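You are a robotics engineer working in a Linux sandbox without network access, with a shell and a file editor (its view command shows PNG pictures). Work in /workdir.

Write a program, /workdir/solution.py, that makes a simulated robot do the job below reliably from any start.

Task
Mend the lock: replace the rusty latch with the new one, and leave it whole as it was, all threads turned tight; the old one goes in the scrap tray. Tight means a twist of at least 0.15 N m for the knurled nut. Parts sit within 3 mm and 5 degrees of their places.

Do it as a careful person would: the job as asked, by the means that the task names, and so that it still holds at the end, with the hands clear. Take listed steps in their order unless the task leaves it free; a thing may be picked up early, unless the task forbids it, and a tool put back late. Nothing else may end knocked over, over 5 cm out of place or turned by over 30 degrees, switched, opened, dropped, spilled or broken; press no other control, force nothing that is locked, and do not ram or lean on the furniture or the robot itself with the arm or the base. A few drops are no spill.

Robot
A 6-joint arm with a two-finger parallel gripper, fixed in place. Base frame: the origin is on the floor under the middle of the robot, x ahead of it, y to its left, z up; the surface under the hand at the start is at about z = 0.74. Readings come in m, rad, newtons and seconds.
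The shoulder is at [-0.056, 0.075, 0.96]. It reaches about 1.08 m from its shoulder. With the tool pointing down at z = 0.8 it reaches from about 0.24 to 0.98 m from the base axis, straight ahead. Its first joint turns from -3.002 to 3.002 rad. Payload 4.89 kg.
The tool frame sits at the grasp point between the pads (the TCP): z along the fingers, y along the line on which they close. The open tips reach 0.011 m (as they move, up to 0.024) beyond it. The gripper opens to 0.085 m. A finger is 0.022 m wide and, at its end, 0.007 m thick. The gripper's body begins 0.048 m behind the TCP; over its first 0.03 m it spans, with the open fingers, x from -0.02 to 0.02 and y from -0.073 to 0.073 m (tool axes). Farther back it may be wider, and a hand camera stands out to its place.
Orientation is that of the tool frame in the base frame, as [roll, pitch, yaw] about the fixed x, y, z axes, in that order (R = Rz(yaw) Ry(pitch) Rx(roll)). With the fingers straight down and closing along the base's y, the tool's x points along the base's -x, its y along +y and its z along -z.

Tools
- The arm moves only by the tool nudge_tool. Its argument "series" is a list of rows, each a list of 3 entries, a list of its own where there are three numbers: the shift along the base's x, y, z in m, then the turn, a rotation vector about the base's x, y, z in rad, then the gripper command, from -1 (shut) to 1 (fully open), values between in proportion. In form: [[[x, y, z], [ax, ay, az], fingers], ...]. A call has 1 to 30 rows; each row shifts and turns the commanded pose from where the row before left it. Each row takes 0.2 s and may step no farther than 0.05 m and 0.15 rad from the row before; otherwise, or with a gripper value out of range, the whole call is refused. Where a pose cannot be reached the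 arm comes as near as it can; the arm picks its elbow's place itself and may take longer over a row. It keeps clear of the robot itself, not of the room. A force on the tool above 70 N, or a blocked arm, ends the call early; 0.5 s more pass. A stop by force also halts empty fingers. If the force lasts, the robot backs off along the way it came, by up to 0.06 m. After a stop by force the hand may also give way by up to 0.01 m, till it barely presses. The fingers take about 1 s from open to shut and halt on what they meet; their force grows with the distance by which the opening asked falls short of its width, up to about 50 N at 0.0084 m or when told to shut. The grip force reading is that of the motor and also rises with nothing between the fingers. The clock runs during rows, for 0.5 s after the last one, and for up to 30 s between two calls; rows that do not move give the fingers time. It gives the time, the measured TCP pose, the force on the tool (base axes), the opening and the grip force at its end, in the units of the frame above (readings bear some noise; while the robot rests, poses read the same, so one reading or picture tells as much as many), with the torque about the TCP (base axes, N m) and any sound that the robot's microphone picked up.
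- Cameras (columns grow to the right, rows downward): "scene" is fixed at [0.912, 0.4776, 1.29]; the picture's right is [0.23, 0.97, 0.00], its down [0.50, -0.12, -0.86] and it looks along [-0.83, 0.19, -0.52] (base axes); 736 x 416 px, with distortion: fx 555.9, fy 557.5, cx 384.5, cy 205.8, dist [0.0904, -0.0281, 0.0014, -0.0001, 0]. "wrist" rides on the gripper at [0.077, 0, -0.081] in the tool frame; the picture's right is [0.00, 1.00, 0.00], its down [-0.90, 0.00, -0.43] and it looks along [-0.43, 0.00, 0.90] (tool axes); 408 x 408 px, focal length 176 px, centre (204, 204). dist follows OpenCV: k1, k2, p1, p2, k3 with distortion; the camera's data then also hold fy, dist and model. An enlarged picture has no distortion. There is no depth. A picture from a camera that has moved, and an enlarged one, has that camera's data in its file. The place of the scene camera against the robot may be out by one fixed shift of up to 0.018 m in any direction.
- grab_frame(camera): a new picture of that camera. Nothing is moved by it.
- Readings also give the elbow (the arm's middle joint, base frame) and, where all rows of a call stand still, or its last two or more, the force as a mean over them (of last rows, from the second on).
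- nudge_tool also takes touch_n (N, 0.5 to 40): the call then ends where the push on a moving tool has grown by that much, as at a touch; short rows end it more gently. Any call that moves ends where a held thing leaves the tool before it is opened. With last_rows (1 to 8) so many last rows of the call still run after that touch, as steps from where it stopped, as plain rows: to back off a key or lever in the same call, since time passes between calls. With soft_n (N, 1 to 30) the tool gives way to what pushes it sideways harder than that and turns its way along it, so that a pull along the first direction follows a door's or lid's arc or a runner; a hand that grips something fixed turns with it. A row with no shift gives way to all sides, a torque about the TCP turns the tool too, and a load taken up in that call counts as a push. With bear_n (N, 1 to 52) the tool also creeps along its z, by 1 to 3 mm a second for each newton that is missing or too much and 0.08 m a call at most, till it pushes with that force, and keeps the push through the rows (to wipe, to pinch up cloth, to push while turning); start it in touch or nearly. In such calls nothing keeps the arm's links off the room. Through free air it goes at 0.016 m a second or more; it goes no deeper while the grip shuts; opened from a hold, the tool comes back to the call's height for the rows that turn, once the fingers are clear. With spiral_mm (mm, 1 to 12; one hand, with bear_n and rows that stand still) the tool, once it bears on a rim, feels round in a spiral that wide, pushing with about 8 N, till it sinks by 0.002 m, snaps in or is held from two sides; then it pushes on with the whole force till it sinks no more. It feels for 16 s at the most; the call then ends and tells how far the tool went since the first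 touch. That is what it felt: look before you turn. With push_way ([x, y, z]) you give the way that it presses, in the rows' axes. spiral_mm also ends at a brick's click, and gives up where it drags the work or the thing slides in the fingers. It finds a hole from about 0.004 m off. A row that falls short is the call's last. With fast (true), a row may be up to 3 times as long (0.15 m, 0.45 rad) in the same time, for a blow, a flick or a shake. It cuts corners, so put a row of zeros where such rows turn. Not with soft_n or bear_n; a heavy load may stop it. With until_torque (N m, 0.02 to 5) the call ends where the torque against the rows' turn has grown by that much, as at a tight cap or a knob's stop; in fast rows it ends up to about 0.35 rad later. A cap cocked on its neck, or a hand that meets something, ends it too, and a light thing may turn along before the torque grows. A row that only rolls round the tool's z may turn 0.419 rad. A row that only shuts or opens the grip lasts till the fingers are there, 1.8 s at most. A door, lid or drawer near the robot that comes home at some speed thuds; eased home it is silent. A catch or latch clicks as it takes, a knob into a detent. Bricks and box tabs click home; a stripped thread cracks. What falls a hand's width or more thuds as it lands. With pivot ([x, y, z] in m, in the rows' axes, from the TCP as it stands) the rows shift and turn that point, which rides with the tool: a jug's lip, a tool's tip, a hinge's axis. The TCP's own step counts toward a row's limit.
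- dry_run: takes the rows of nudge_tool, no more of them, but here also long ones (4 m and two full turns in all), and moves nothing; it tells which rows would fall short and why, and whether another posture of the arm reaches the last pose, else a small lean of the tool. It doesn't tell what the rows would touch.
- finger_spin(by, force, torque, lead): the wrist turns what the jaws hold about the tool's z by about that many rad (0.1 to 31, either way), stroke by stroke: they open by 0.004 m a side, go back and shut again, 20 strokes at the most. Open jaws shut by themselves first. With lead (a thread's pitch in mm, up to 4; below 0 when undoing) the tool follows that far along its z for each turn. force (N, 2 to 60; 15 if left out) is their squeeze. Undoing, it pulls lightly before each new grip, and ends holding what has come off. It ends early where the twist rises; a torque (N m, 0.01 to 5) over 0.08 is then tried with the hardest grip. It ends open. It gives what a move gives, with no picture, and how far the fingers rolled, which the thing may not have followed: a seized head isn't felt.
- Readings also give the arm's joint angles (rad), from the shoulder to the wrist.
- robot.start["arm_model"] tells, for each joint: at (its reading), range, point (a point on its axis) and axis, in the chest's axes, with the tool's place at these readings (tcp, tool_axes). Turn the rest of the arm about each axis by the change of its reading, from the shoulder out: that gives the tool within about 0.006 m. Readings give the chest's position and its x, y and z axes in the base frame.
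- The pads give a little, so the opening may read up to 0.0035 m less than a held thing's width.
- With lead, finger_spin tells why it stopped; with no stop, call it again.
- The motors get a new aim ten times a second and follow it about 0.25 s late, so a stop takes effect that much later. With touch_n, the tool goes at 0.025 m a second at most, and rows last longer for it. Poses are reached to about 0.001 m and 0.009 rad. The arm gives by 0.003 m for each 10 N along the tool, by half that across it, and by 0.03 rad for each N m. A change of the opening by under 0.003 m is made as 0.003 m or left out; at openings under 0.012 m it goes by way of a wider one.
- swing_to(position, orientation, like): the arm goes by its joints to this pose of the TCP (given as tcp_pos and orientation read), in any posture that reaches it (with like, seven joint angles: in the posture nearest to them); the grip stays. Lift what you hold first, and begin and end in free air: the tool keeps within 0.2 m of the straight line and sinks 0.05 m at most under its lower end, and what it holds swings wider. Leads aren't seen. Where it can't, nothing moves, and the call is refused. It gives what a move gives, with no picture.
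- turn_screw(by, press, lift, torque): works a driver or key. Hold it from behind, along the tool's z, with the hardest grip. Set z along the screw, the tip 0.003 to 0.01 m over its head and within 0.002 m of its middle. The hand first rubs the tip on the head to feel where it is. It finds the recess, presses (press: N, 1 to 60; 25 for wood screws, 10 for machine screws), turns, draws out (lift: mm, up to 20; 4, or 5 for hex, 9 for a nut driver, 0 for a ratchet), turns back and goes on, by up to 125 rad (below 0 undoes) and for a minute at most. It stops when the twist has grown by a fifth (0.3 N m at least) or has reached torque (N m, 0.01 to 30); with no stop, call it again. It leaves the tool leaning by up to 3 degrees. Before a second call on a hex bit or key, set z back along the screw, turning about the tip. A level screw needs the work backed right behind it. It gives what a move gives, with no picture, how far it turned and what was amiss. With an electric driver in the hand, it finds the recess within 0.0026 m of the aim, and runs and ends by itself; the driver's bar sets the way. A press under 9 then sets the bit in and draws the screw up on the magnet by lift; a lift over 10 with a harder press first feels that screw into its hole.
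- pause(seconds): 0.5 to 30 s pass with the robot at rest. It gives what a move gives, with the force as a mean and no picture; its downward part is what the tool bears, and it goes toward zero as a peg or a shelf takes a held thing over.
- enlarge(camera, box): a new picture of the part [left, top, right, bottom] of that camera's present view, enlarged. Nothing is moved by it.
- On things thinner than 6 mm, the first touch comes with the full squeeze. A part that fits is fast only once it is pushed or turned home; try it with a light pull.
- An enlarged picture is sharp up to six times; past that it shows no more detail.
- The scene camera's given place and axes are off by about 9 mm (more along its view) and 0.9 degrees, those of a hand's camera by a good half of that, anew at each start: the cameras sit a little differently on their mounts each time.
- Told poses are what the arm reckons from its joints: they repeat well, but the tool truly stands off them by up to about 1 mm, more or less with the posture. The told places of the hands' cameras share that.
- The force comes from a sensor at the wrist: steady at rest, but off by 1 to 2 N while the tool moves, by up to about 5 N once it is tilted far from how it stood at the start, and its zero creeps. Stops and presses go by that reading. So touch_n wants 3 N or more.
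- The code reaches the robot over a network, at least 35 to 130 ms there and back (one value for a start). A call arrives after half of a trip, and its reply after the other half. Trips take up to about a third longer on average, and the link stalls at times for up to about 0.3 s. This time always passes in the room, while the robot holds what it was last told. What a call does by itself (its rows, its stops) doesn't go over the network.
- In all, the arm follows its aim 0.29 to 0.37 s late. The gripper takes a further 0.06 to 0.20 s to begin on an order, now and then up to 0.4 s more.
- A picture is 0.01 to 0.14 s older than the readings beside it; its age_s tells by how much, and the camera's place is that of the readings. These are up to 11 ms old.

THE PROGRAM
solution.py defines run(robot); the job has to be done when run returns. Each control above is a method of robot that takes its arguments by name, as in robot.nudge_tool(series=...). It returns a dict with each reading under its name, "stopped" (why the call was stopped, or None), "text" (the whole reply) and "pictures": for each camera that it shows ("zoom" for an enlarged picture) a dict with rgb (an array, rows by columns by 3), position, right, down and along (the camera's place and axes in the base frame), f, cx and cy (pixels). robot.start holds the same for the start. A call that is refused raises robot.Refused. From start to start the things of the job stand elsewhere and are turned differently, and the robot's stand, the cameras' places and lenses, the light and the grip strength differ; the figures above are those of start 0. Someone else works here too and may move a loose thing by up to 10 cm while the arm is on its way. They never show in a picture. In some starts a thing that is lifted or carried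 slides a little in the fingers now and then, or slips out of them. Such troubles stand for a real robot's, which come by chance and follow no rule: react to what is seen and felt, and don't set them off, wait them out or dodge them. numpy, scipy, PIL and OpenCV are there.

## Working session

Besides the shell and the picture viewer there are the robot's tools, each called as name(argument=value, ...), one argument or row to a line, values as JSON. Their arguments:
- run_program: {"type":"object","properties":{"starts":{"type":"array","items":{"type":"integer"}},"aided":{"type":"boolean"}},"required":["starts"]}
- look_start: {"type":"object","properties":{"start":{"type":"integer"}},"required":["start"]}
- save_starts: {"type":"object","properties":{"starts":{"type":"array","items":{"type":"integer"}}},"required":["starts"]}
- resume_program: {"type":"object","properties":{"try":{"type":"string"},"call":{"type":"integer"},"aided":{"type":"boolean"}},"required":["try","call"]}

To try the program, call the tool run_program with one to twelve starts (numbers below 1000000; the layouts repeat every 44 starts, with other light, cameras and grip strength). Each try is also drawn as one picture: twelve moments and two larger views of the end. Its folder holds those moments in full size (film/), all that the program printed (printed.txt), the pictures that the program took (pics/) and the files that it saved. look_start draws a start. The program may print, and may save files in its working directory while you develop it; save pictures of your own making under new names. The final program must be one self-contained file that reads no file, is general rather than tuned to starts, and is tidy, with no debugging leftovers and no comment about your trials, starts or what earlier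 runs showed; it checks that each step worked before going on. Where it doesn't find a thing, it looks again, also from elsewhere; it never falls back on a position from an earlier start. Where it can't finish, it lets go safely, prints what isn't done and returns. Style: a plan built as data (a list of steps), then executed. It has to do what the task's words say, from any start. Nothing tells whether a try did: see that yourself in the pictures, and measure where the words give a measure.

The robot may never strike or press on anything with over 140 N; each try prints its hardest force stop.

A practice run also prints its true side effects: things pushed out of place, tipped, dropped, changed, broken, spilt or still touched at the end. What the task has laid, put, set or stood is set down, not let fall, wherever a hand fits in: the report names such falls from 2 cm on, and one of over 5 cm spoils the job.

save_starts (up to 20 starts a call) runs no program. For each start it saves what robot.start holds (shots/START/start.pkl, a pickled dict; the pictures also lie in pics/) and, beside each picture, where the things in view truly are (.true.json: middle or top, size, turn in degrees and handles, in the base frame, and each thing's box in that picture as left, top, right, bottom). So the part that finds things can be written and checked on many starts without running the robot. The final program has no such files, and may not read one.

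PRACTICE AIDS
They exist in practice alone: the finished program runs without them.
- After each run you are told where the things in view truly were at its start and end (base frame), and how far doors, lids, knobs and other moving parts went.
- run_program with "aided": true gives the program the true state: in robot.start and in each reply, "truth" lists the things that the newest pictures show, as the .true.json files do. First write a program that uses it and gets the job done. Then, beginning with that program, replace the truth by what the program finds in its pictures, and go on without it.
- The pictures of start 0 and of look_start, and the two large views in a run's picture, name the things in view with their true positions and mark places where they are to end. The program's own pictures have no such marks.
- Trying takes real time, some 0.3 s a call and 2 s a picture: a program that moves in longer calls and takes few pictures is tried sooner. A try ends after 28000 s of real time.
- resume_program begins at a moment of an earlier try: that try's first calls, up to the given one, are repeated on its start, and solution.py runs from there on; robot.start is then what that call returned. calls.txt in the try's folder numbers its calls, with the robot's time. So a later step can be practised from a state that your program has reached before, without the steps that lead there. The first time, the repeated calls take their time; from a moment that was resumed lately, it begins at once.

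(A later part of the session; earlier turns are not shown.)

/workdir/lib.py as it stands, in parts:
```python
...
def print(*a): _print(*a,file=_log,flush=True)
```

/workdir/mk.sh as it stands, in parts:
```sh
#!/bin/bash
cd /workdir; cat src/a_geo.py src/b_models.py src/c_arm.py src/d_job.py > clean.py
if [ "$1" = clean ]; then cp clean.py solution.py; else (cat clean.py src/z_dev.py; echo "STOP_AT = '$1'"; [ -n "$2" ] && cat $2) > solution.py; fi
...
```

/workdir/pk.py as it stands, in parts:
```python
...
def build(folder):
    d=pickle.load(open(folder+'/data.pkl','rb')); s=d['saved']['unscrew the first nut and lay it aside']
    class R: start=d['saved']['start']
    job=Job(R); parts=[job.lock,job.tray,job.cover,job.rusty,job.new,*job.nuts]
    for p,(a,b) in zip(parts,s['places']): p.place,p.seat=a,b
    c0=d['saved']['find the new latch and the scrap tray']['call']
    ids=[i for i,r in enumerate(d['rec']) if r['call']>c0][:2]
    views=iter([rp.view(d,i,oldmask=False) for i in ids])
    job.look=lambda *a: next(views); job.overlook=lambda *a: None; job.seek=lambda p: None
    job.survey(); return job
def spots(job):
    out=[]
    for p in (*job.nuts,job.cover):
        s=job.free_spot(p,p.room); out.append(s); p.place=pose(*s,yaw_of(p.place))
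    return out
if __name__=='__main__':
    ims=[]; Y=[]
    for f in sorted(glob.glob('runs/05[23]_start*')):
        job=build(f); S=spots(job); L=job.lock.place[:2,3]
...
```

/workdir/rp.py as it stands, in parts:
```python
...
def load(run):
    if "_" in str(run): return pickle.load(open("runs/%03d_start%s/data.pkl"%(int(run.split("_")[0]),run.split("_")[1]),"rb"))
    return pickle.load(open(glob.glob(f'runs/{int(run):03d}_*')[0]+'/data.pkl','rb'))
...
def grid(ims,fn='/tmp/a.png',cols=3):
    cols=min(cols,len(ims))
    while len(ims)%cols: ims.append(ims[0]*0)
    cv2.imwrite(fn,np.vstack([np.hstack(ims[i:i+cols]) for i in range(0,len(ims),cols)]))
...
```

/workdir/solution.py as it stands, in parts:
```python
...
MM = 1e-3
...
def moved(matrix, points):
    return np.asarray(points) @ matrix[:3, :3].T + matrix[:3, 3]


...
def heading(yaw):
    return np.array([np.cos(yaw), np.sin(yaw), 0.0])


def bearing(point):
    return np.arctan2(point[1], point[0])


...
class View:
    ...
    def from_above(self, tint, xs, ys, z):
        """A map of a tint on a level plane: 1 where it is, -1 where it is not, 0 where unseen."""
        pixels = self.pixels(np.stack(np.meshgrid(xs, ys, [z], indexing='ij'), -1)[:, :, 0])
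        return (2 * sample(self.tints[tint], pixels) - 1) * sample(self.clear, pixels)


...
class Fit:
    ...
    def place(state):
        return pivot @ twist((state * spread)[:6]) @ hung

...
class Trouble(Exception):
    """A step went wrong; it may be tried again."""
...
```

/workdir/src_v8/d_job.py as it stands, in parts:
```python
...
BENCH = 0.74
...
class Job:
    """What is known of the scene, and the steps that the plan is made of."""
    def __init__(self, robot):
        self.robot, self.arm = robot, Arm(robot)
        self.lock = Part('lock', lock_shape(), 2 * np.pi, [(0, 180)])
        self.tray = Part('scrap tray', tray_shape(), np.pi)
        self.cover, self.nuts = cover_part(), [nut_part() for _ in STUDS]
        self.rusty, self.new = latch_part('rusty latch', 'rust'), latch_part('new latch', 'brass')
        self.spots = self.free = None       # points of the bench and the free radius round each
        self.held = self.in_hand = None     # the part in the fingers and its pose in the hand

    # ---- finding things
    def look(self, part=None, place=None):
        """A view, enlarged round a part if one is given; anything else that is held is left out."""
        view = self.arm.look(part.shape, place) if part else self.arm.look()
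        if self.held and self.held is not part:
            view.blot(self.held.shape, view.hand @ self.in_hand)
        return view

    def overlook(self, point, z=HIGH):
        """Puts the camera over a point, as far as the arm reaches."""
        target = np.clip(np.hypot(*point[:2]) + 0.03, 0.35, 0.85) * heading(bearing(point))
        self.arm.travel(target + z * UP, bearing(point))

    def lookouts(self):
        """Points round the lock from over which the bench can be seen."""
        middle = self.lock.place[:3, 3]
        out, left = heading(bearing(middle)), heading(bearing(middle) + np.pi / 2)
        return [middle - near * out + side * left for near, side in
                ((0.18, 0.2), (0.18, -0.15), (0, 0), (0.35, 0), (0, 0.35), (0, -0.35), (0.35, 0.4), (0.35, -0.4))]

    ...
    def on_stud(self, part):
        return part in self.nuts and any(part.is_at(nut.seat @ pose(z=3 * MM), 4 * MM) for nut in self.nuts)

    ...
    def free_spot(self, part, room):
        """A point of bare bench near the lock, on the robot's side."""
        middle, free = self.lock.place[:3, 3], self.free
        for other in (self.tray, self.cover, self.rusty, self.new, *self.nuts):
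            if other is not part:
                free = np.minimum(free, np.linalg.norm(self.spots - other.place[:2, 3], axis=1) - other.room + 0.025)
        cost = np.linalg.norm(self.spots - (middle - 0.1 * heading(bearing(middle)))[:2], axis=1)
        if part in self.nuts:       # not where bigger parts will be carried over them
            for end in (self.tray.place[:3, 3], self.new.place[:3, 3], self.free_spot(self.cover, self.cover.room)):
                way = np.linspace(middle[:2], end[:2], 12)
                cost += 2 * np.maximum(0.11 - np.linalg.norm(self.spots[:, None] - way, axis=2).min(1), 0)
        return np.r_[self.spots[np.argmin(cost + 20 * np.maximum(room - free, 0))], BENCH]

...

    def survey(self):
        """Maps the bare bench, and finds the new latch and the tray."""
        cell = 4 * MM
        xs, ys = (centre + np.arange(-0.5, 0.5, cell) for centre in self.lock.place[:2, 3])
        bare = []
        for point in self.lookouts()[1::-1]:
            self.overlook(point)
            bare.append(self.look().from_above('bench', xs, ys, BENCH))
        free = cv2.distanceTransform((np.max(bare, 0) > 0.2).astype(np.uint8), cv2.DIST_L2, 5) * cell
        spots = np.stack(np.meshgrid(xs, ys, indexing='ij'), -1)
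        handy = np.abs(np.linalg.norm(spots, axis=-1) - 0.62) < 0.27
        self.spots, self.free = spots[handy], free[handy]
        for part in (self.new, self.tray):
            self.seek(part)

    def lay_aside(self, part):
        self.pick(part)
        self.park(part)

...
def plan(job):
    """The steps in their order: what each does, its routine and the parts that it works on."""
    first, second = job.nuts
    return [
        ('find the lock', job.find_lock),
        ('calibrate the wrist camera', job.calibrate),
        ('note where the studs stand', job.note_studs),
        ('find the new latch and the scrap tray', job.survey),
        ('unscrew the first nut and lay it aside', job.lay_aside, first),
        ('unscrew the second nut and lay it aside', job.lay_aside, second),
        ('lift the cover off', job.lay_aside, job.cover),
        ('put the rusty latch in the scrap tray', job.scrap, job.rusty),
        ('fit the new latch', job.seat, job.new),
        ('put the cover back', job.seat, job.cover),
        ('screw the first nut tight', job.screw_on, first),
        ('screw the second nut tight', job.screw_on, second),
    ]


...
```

View /tmp/a.png

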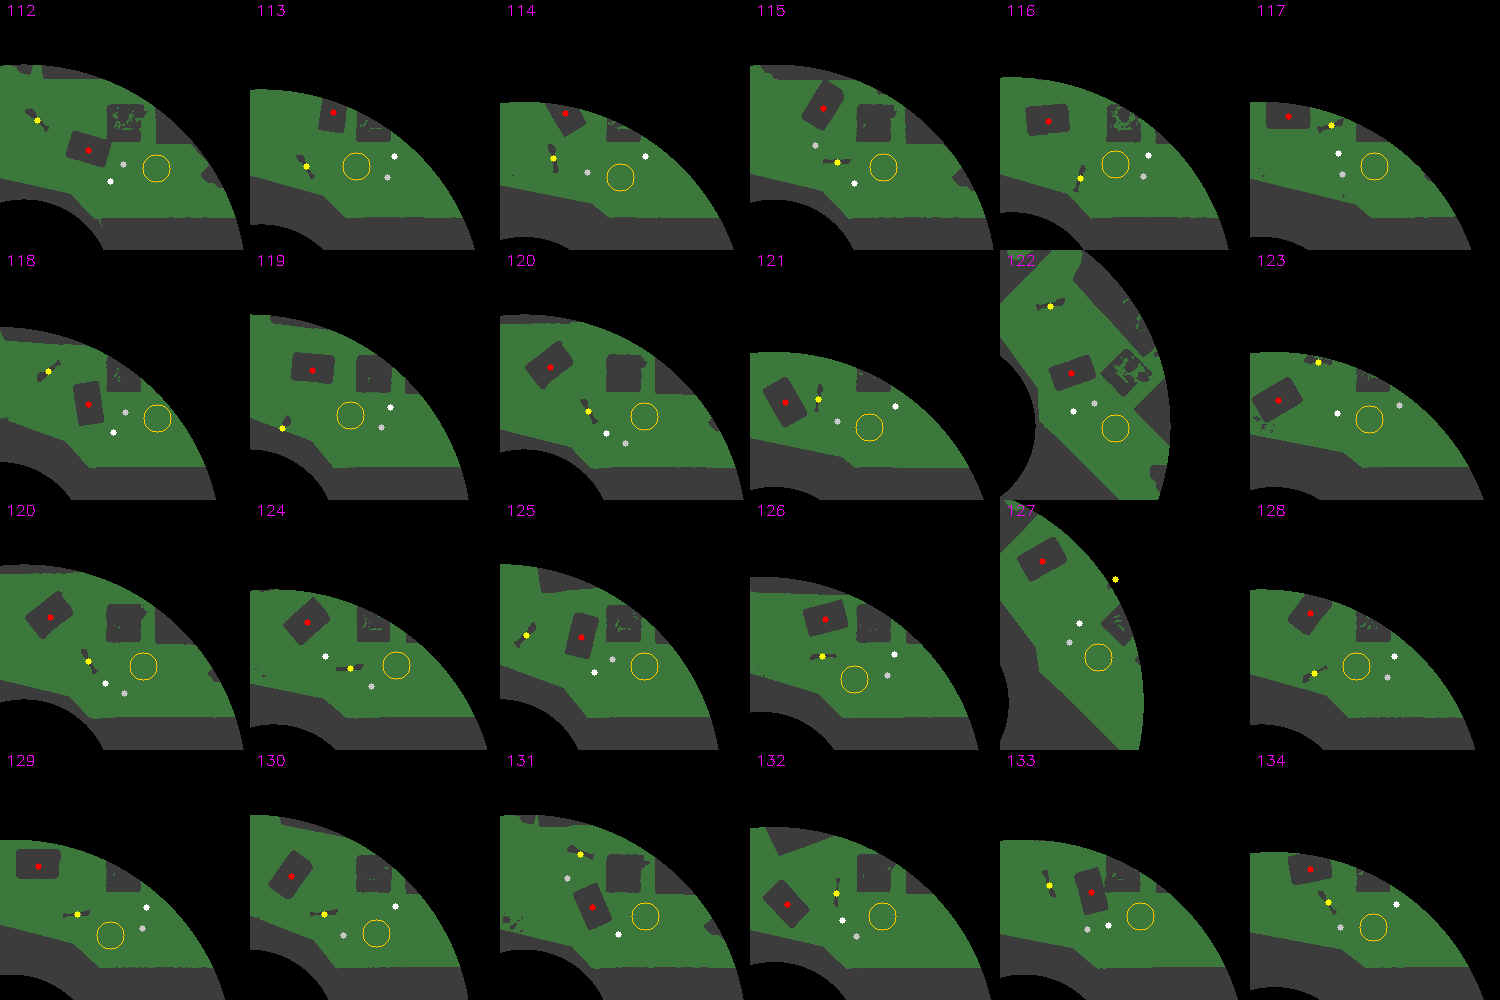

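```bash
cd /workdir && python3 - <<'E'
p='src/d_job.py'; s=open(p).read()
def rep(a,b):
    global s
    assert s.count(a)==1,a
    s=s.replace(a,b)
rep("""        self.spots = self.free = None       # points of the bench and the free radius round each
""","""        self.spots = self.free = None       # points of the bench and the free radius round each
        self.inland = None                  # how far each of them is from the bench's edges
""")
rep("""        free = cv2.distanceTransform((np.max(bare, 0) > 0.2).astype(np.uint8), cv2.DIST_L2, 5) * cell
""","""        bare = (np.max(bare, 0) > 0.2).astype(np.uint8)
        free = cv2.distanceTransform(bare, cv2.DIST_L2, 5) * cell
        if free.max() < self.nuts[0].room:
            raise Trouble('no bare bench is to be seen')
        outline = max(cv2.findContours(bare, cv2.RETR_EXTERNAL, cv2.CHAIN_APPROX_SIMPLE)[0], key=cv2.contourArea)
        top = cv2.fillConvexPoly(np.zeros_like(bare), cv2.convexHull(outline), 1)
        inland = cv2.distanceTransform(top, cv2.DIST_L2, 5) * cell
""")
rep("""        self.spots, self.free = spots[handy], free[handy]
""","""        self.spots, self.free, self.inland = spots[handy], free[handy], inland[handy]
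""")
open(p,'w').write(s)
E
./mk.sh clean; cp final_v8.py solution.py; cat > pk2.py <<'E'
from pk import *
import os
if os.path.exists('/tmp/jobs.pkl'): J=pickle.load(open('/tmp/jobs.pkl','rb'))
else:
    J=[]
    for f in sorted(glob.glob('runs/05[23]_start*')+glob.glob('runs/04[3]_start*')+glob.glob('runs/02[79]_start*')):
        try: job=build(f)
        except Exception as e: print(f,repr(e)); continue
        job.robot=job.arm=None
        for k in('look','overlook','seek'): delattr(job,k)
        J.append((f[-3:],job))
    pickle.dump(J,open('/tmp/jobs.pkl','wb'))
def way(a,b,n=12):
    t=np.linspace(0,1,n).reshape((-1,)+(1,)*np.ndim(b)); return a+t*(b-a)
def make(kind,w,lim,nutroom=.055):
    def free_spot(self,part,room):
        middle,free=self.lock.place[:3,3],self.free
        for other in (self.tray,self.cover,self.rusty,self.new,*self.nuts):
            if other is not part: free=np.minimum(free,np.linalg.norm(self.spots-other.place[:2,3],axis=1)-(nutroom if other in self.nuts and part in self.nuts else other.room)+.025)
        cost=np.linalg.norm(self.spots-(middle-.1*heading(bearing(middle)))[:2],axis=1)
        if part in self.nuts:
            cost+=w*np.maximum(lim-self.inland,0)
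            for end in (self.tray.place[:3,3],self.new.place[:3,3])+((free_spot(self,self.cover,.1),) if kind in 'AC' else ()):
                cost+=2*np.maximum(.11-np.linalg.norm(self.spots[:,None]-way(middle[:2],end[:2]),axis=2).min(1),0)
        elif kind in 'BC':
            for nut in self.nuts:
                if not self.on_stud(nut): cost+=4*np.maximum(.11-np.linalg.norm(way(middle[:2],self.spots)-nut.place[:2,3],axis=2).min(0),0)
        return np.r_[self.spots[np.argmin(cost+20*np.maximum(room-free,0))],BENCH]
    return free_spot
import copy
def ev(fs,draw=False):
    R=[];ims=[]
    for n,j0 in J:
        job=copy.deepcopy(j0); job.free_spot=fs.__get__(job); S=spots(job); L=job.lock.place[:2,3]
        at=lambda p:np.argmin(np.linalg.norm(job.spots-p[:2],axis=1))
        d=lambda e:min(np.linalg.norm(way(L,e[:2],30)-s[:2],axis=1).min() for s in S[:2])
        R.append([min(job.inland[at(s)] for s in S[:2]),d(S[2]),d(job.tray.place[:3,3]),d(job.new.place[:3,3]),max(np.linalg.norm(s[:2]-L) for s in S[:2]),np.linalg.norm(S[2][:2]-L),job.inland[at(S[2])]])
        if draw:
            im=np.zeros((250,250,3),np.uint8); px=lambda p:(int((p[0]-L[0]+.5)*250),int((.5-p[1]+L[1])*250))
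            for p,fr,il in zip(job.spots,job.free,job.inland):
                x,y=px(p+1e-4); im[min(y,249),min(x,249)]=((60,160,60) if il>.22 else (60,110,60)) if fr>0 else (60,60,60)
            for s,c,r in zip(S,[(255,255,255),(200,200,200),(0,200,255)],(3,3,14)): cv2.circle(im,px(s),r,c,-1 if r<5 else 1)
            cv2.circle(im,px(job.new.place[:2,3]),3,(0,255,255),-1); cv2.circle(im,px(job.tray.place[:2,3]),3,(0,0,255),-1)
            cv2.putText(im,n,(5,15),0,.5,(255,0,255),1); ims.append(im[40:230,20:210])
    if draw: rp.grid(ims[-32:],cols=8)
    R=np.array(R)*1e3; return ' '.join(f'{k}{np.percentile(R[:,i],[0,15,50] if i in(0,1,2,3,6) else [50,100])}' for i,k in enumerate(['edge','cov','tray','new','far','covfar','covedge']))
if __name__=='__main__':
    print(len(J))
    for a in [('A',0,.24),('A',2,.24),('A',4,.24),('B',2,.24),('B',4,.24),('C',2,.24),('C',4,.24),('C',3,.24,.035),('B',3,.24,.035),('A',3,.24,.035)]: print(a,ev(make(*a)))
E
python3 pk2.py
```

```text
54
('A', 0, 0.24) edge[104.   127.99 147.1 ] cov[ 77.82  88.47 110.52] tray[108.91 118.33 146.48] new[108.34 110.39 137.62] far[241.69 286.05] covfar[196.02 251.27] covedge[132.   160.   201.03]
('A', 2, 0.24) edge[174.96 215.11 228.  ] cov[ 3.79 31.74 61.13] tray[ 72.4  111.76 126.17] new[ 45.22 101.5  112.96] far[171.06 270.88] covfar[247.94 275.27] covedge[108.   119.56 146.21]
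('A', 4, 0.24) edge[213.31 231.82 240.  ] cov[ 3.79 17.86 51.23] tray[ 72.4  102.65 126.17] new[ 45.22  86.15 113.98] far[164.36 344.02] covfar[251.36 289.8 ] covedge[108.   115.91 136.  ]
('B', 2, 0.24) edge[204.   223.06 235.6 ] cov[ 42.26  78.08 119.52] tray[ 72.4  109.79 125.38] new[ 33.68 100.77 110.16] far[159.02 270.88] covfar[281.04 450.46] covedge[109.45 123.03 153.84]
('B', 4, 0.24) edge[212.   223.9  239.42] cov[ 42.26  77.85 114.49] tray[ 59.14 109.79 125.38] new[ 33.68  56.8  110.01] far[159.02 265.93] covfar[261.12 450.46] covedge[109.45 123.03 153.84]
('C', 2, 0.24) edge[174.96 214.7  228.  ] cov[ 60.58  79.16 112.86] tray[ 72.4  111.76 125.87] new[ 45.22 101.5  112.96] far[169.52 270.88] covfar[243.38 424.85] covedge[104.   130.99 167.45]
('C', 4, 0.24) edge[215.13 235.51 240.  ] cov[ 57.67  71.77 110.01] tray[ 72.4  108.82 126.17] new[ 45.22  86.37 112.82] far[157.94 372.34] covfar[256.67 450.46] covedge[109.45 127.03 156.66]
('C', 3, 0.24, 0.035) edge[206.11 225.23 239.97] cov[ 63.53  77.14 111.41] tray[ 72.4  111.55 131.18] new[ 66.58  98.15 124.12] far[155.72 295.3 ] covfar[246.2  450.46] covedge[109.45 126.83 154.19]
('B', 3, 0.24, 0.035) edge[212.8 232.  240. ] cov[ 58.42  79.15 114.49] tray[ 72.4  109.79 125.52] new[ 51.58  71.32 110.16] far[144.83 270.88] covfar[269.43 450.46] covedge[109.45 123.03 149.95]
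('A', 3, 0.24, 0.035) edge[195.74 211.16 239.94] cov[ 3.79 32.03 65.73] tray[ 72.4  111.55 132.08] new[ 66.58 108.64 126.22] far[171.64 295.3 ] covfar[236.54 289.8 ] covedge[108.   126.13 152.  ]
```

```bash
cd /workdir && python3 - <<'E'
from pk2 import *
for a in [('C',2,.22),('C',3,.22),('C',2,.22,.04),('B',3,.22),('B',3,.22,.04)]: print(a,ev(make(*a)))
print(ev(make('C',3,.22),True))
E
```

```text
('C', 2, 0.22) edge[151.8  216.   219.98] cov[ 60.58  87.61 110.55] tray[ 72.33 108.84 131.46] new[ 46.8  106.79 114.94] far[178.64 270.88] covfar[243.64 446.52] covedge[114.24 131.03 160.  ]
('C', 3, 0.22) edge[206.11 218.9  220.  ] cov[ 60.58  87.61 111.49] tray[ 72.33 108.84 131.65] new[ 46.8  106.51 113.78] far[175.33 270.88] covfar[250.32 446.52] covedge[109.45 122.87 158.69]
('C', 2, 0.22, 0.04) edge[163.78 215.95 220.  ] cov[ 67.85  86.35 110.55] tray[ 72.4  115.24 132.6 ] new[ 76.56 109.86 125.99] far[172.67 282.42] covfar[234.4 387.2] covedge[116.   131.77 158.69]
('B', 3, 0.22) edge[205.56 218.86 225.98] cov[ 42.26  82.54 125.19] tray[108.55 109.79 125.54] new[ 39.21 108.93 110.2 ] far[150.76 270.88] covfar[327.05 472.51] covedge[ 99.88 122.87 156.75]
('B', 3, 0.22, 0.04) edge[212.   220.   227.53] cov[ 58.42  84.6  125.52] tray[108.55 109.79 127.  ] new[ 66.72 108.93 110.25] far[143.41 270.88] covfar[315.44 472.51] covedge[ 99.88 122.87 157.96]
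edge[206.11 218.9  220.  ] cov[ 60.58  87.61 111.49] tray[ 72.33 108.84 131.65] new[ 46.8  106.51 113.78] far[175.33 270.88] covfar[250.32 446.52] covedge[109.45 122.87 158.69]
```

View /tmp/a.png

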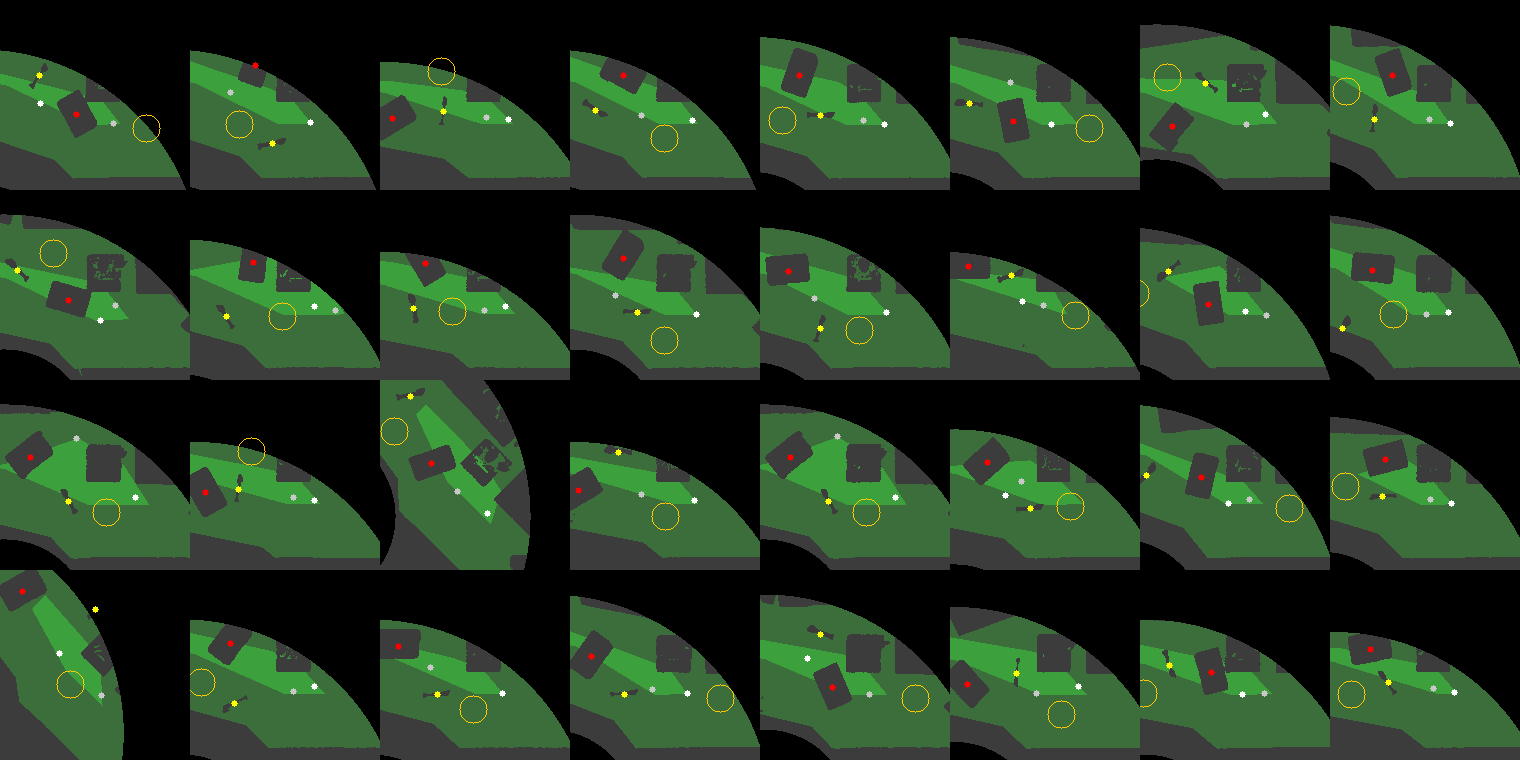

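```bash
cd /workdir && python3 - <<'E'
p='src/d_job.py'; s=open(p).read()
def rep(a,b):
    global s
    assert s.count(a)==1,a
    s=s.replace(a,b)
rep("""        bare = []
        for point in self.lookouts()[1::-1]:
            self.overlook(point)
            bare.append(self.look().from_above('bench', xs, ys, BENCH))
        bare = (np.max(bare, 0) > 0.2).astype(np.uint8)
""","""        maps = []
        for point in self.lookouts()[1::-1]:
            self.overlook(point)
            maps.append(self.look().from_above('bench', xs, ys, BENCH))
        bare = (np.max(maps, 0) > 0.2).astype(np.uint8)
""")
rep("""        top = cv2.fillConvexPoly(np.zeros_like(bare), cv2.convexHull(outline), 1)
""","""        top = cv2.fillConvexPoly((np.min(maps, 0) > -0.2).astype(np.uint8), cv2.convexHull(outline), 1)
""")
open(p,'w').write(s)
E
./mk.sh clean; cp final_v8.py solution.py; rm /tmp/jobs.pkl; cat > pk3.py <<'E'
from pk2 import *
def make2(w,lim,cor,nutroom,cw=0):
    def free_spot(self,part,room):
        middle,free=self.lock.place[:3,3],self.free
        for other in (self.tray,self.cover,self.rusty,self.new,*self.nuts):
            if other is not part: free=np.minimum(free,np.linalg.norm(self.spots-other.place[:2,3],axis=1)-(nutroom if other in self.nuts and part in self.nuts else other.room)+.025)
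        cost=np.linalg.norm(self.spots-(middle-.1*heading(bearing(middle)))[:2],axis=1)
        if part in self.nuts:
            cost+=w*np.maximum(lim-self.inland,0)
            for end in (self.tray.place[:3,3],self.new.place[:3,3],free_spot(self,self.cover,.1)):
                cost+=2*np.maximum(cor-np.linalg.norm(self.spots[:,None]-way(middle[:2],end[:2]),axis=2).min(1),0)
        else:
            for nut in self.nuts:
                if not self.on_stud(nut): cost+=cw*np.maximum(cor-np.linalg.norm(way(middle[:2],self.spots)-nut.place[:2,3],axis=2).min(0),0)
        return np.r_[self.spots[np.argmin(cost+20*np.maximum(room-free,0))],BENCH]
    return free_spot
if __name__=='__main__':
  for a in [(0,.22,.11,.055),(1,.22,.11,.055),(1.5,.22,.11,.055),(2,.2,.11,.055),(2,.22,.09,.055),(2,.22,.09,.055,1.5),(2,.22,.11,.04),(2,.22,.09,.04),(2,.22,.09,.04,1.5),(3,.2,.09,.055,2)]: print(a,ev(make2(*a)))
E
python3 pk3.py
```

```text
(0, 0.22, 0.11, 0.055) edge[104.   132.   168.69] cov[ 77.82  88.47 110.52] tray[108.91 118.33 146.48] new[108.34 110.39 137.62] far[241.69 286.05] covfar[196.02 251.27] covedge[132. 160. 204.]
(1, 0.22, 0.11, 0.055) edge[140.   175.7  210.31] cov[ 31.    88.46 102.29] tray[ 72.33 111.41 137.49] new[ 84.57 109.64 112.46] far[234.83 324.1 ] covfar[210.62 277.36] covedge[103.99 148.   188.  ]
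(1.5, 0.22, 0.11, 0.055) edge[156.   195.88 219.95] cov[ 31.    67.77 103.72] tray[ 72.33 111.41 137.21] new[ 84.57 109.64 112.4 ] far[232.24 362.94] covfar[208.86 277.36] covedge[103.99 140.75 188.  ]
(2, 0.2, 0.11, 0.055) edge[176.   198.19 200.67] cov[ 20.62  74.94 103.08] tray[ 72.33 112.18 137.88] new[ 84.57 109.97 117.9 ] far[230.84 323.68] covfar[202.72 277.85] covedge[103.99 143.8  186.  ]
(2, 0.22, 0.09, 0.055) edge[200.73 220.   221.59] cov[ 2.68 23.31 69.25] tray[ 52.36  88.86 131.6 ] new[ 72.48  88.49 110.1 ] far[181.81 321.12] covfar[243.77 291.2 ] covedge[104. 116. 146.]
(2, 0.22, 0.09, 0.055, 1.5) edge[200.73 219.93 221.59] cov[23.47 59.87 88.61] tray[ 52.36  88.86 131.6 ] new[ 46.8   88.39 108.35] far[184.13 321.12] covfar[225.03 313.25] covedge[107.94 132.   175.56]
(2, 0.22, 0.11, 0.04) edge[172.   217.96 220.  ] cov[ 5.97 47.59 99.1 ] tray[ 72.4  111.46 136.15] new[ 88.03 109.89 117.  ] far[222.91 312.44] covfar[214.28 280.86] covedge[112.   143.8  175.18]
(2, 0.22, 0.09, 0.04) edge[200.73 220.   221.59] cov[ 5.97 30.05 72.34] tray[ 52.36  89.57 131.36] new[ 18.83  88.54 112.25] far[174.86 312.44] covfar[245.18 282.42] covedge[104.  119.8 152. ]
(2, 0.22, 0.09, 0.04, 1.5) edge[184.   220.   221.59] cov[21.68 57.49 84.36] tray[ 52.36  89.57 131.36] new[ 18.83  88.54 112.25] far[182.1  312.44] covfar[224.75 275.54] covedge[116.  131.8 168. ]
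(3, 0.2, 0.09, 0.055, 2) edge[195.88 200.   203.58] cov[32.36 61.91 98.34] tray[ 72.4   91.17 134.28] new[ 79.54  88.9  107.62] far[199.62 312.44] covfar[220.96 392.33] covedge[108.79 136.   189.97]
```

```bash
cd /workdir && python3 - <<'E'
p='src/d_job.py'; s=open(p).read()
def rep(a,b):
    global s
    assert s.count(a)==1,a
    s=s.replace(a,b)
rep("""        if part in self.nuts:       # not where bigger parts will be carried over them
""","""        if part in self.nuts:       # not near an edge, as they roll, nor where bigger parts will be carried over them
            cost += 2 * np.maximum(0.2 - self.inland, 0)
""")
open(p,'w').write(s)
E
./mk.sh clean; cp final_v8.py solution.py; awk 'length>120' src/[a-d]*.py; python3 - <<'E'
from pk2 import *
print(ev(Job.free_spot,True))
B=[]
for n,j0 in J:
    job=copy.deepcopy(j0); S=spots(job); Li=np.linalg.inv(job.lock.place)
    B.append([max(moved(Li,s)[1] for s in S[:2])*1e3,max(np.linalg.norm(s[:2]) for s in S[:2])*1e3])
print(np.sort(np.array(B)[:,0])[-14:],np.sort(np.array(B)[:,1])[-10:])
E
```

```text
edge[176.   198.19 200.67] cov[ 20.62  74.94 103.08] tray[ 72.33 112.18 137.88] new[ 84.57 109.97 117.9 ] far[230.84 323.68] covfar[202.72 277.85] covedge[103.99 143.8  186.  ]
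[-112.91 -112.15 -112.14 -104.42 -100.52 -100.5   -84.4   -82.87  -80.94  -76.34  -67.03  -56.19  -32.01  -16.38] [833.22 834.5  835.24 835.31 836.17 838.32 842.49 842.85 845.3  848.31]
```

View /tmp/a.png

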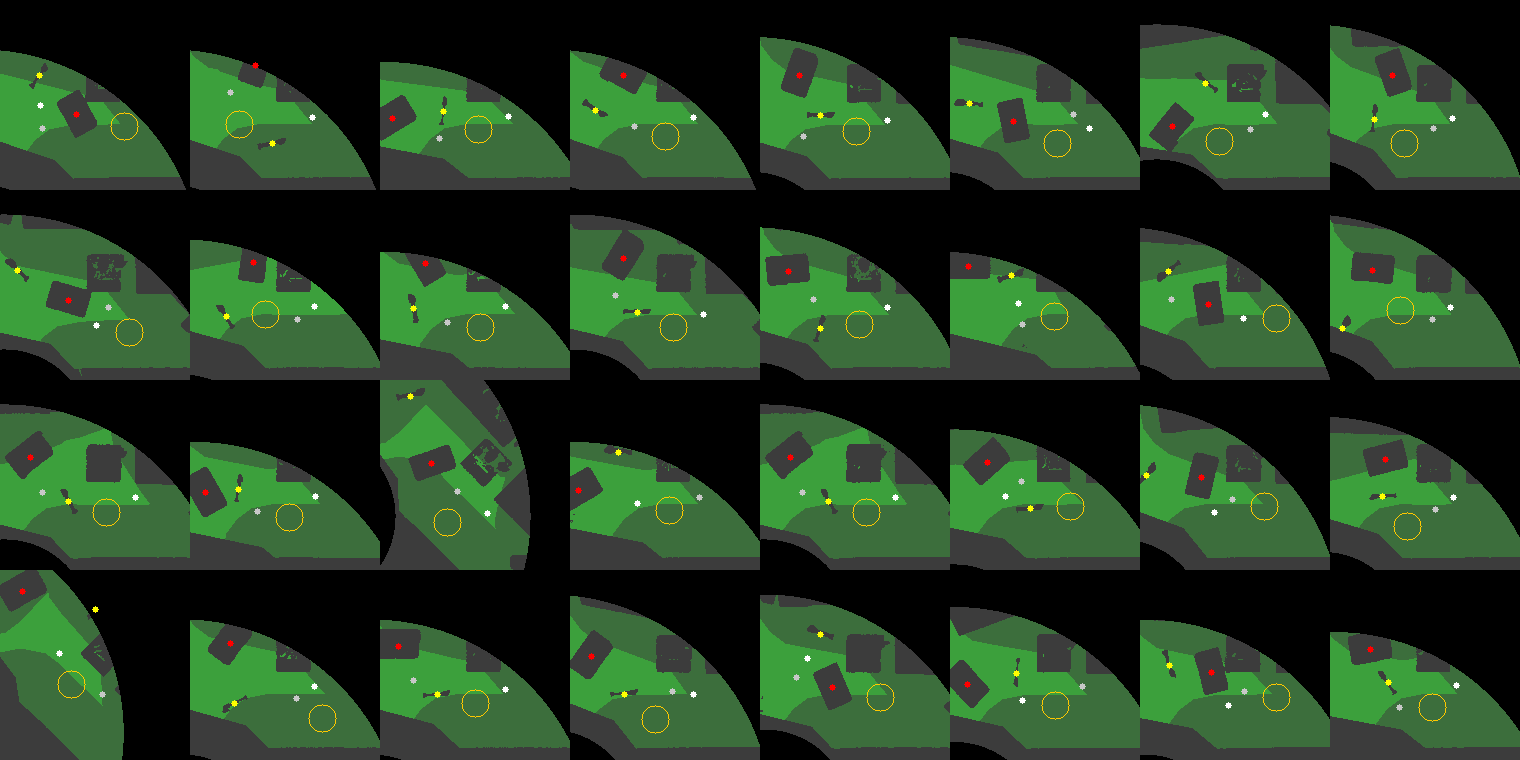

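```bash
cd /workdir && python3 - <<'E'
p='src/d_job.py'; s=open(p).read()
a=s.index('    def survey(self):'); b=s.index('    def lay_aside')
s=s[:a]+'''    def map_bench(self):
        """Maps where the bench is bare and where it ends."""
        cell = 4 * MM
        xs, ys = (centre + np.arange(-0.5, 0.5, cell) for centre in self.lock.place[:2, 3])
        maps = []
        for point in self.lookouts()[1::-1]:
            self.overlook(point)
            maps.append(self.look().from_above('bench', xs, ys, BENCH))
        bare = (np.max(maps, 0) > 0.2).astype(np.uint8)
        if not bare.any():
            raise Trouble('no bare bench is to be seen')
        outline = max(cv2.findContours(bare, cv2.RETR_EXTERNAL, cv2.CHAIN_APPROX_SIMPLE)[0], key=cv2.contourArea)
        bare_or_unseen = (np.min(maps, 0) > -0.2).astype(np.uint8)
        top = cv2.fillConvexPoly(bare_or_unseen, cv2.convexHull(outline), 1)
        spots = np.stack(np.meshgrid(xs, ys, indexing='ij'), -1)
        handy = np.abs(np.linalg.norm(spots, axis=-1) - 0.62) < 0.27
        self.spots = spots[handy]
        self.free, self.inland = (cv2.distanceTransform(area, cv2.DIST_L2, 5)[handy] * cell for area in (bare, top))

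'''+s[b:]
old="""        ('find the new latch and the scrap tray', job.survey),
"""
assert old in s
s=s.replace(old,"""        ('map the bench', job.map_bench),
        ('find the new latch', job.seek, job.new),
        ('find the scrap tray', job.seek, job.tray),
""")
open(p,'w').write(s)
E
./mk.sh clean; awk 'length>120' solution.py; grep -n "survey" solution.py; sed -i 's/job.survey()/job.map_bench()/' pk.py; rm /tmp/jobs.pkl; python3 - <<'E'
from pk2 import *
print(len(J),ev(Job.free_spot))
E
diff final_v8.py solution.py; cp solution.py final_v9.py; cp -r src src_v9
```

```text
54 edge[176.   198.19 200.67] cov[ 20.62  74.94 103.08] tray[ 72.33 112.18 137.88] new[ 84.57 109.97 117.9 ] far[230.84 323.68] covfar[202.72 277.85] covedge[103.99 143.8  186.  ]
752a753
>         self.inland = None                  # how far each of them is from the bench's edges
852c853,854
<         if part in self.nuts:       # not where bigger parts will be carried over them
---
>         if part in self.nuts:       # not near an edge, as they roll, nor where bigger parts will be carried over them
>             cost += 2 * np.maximum(0.2 - self.inland, 0)
1100,1101c1102,1103
<     def survey(self):
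<         """Maps the bare bench, and finds the new latch and the tray."""
---
>     def map_bench(self):
>         """Maps where the bench is bare and where it ends."""
1104c1106
<         bare = []
---
>         maps = []
1107,1108c1109,1115
<             bare.append(self.look().from_above('bench', xs, ys, BENCH))
<         free = cv2.distanceTransform((np.max(bare, 0) > 0.2).astype(np.uint8), cv2.DIST_L2, 5) * cell
---
>             maps.append(self.look().from_above('bench', xs, ys, BENCH))
>         bare = (np.max(maps, 0) > 0.2).astype(np.uint8)
>         if not bare.any():
>             raise Trouble('no bare bench is to be seen')
>         outline = max(cv2.findContours(bare, cv2.RETR_EXTERNAL, cv2.CHAIN_APPROX_SIMPLE)[0], key=cv2.contourArea)
>         bare_or_unseen = (np.min(maps, 0) > -0.2).astype(np.uint8)
>         top = cv2.fillConvexPoly(bare_or_unseen, cv2.convexHull(outline), 1)
1111,1113c1118,1119
<         self.spots, self.free = spots[handy], free[handy]
<         for part in (self.new, self.tray):
<             self.seek(part)
---
>         self.spots = spots[handy]
>         self.free, self.inland = (cv2.distanceTransform(area, cv2.DIST_L2, 5)[handy] * cell for area in (bare, top))
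1171c1177,1179
<         ('find the new latch and the scrap tray', job.survey),
---
>         ('map the bench', job.map_bench),
>         ('find the new latch', job.seek, job.new),
>         ('find the scrap tray', job.seek, job.tray),
```

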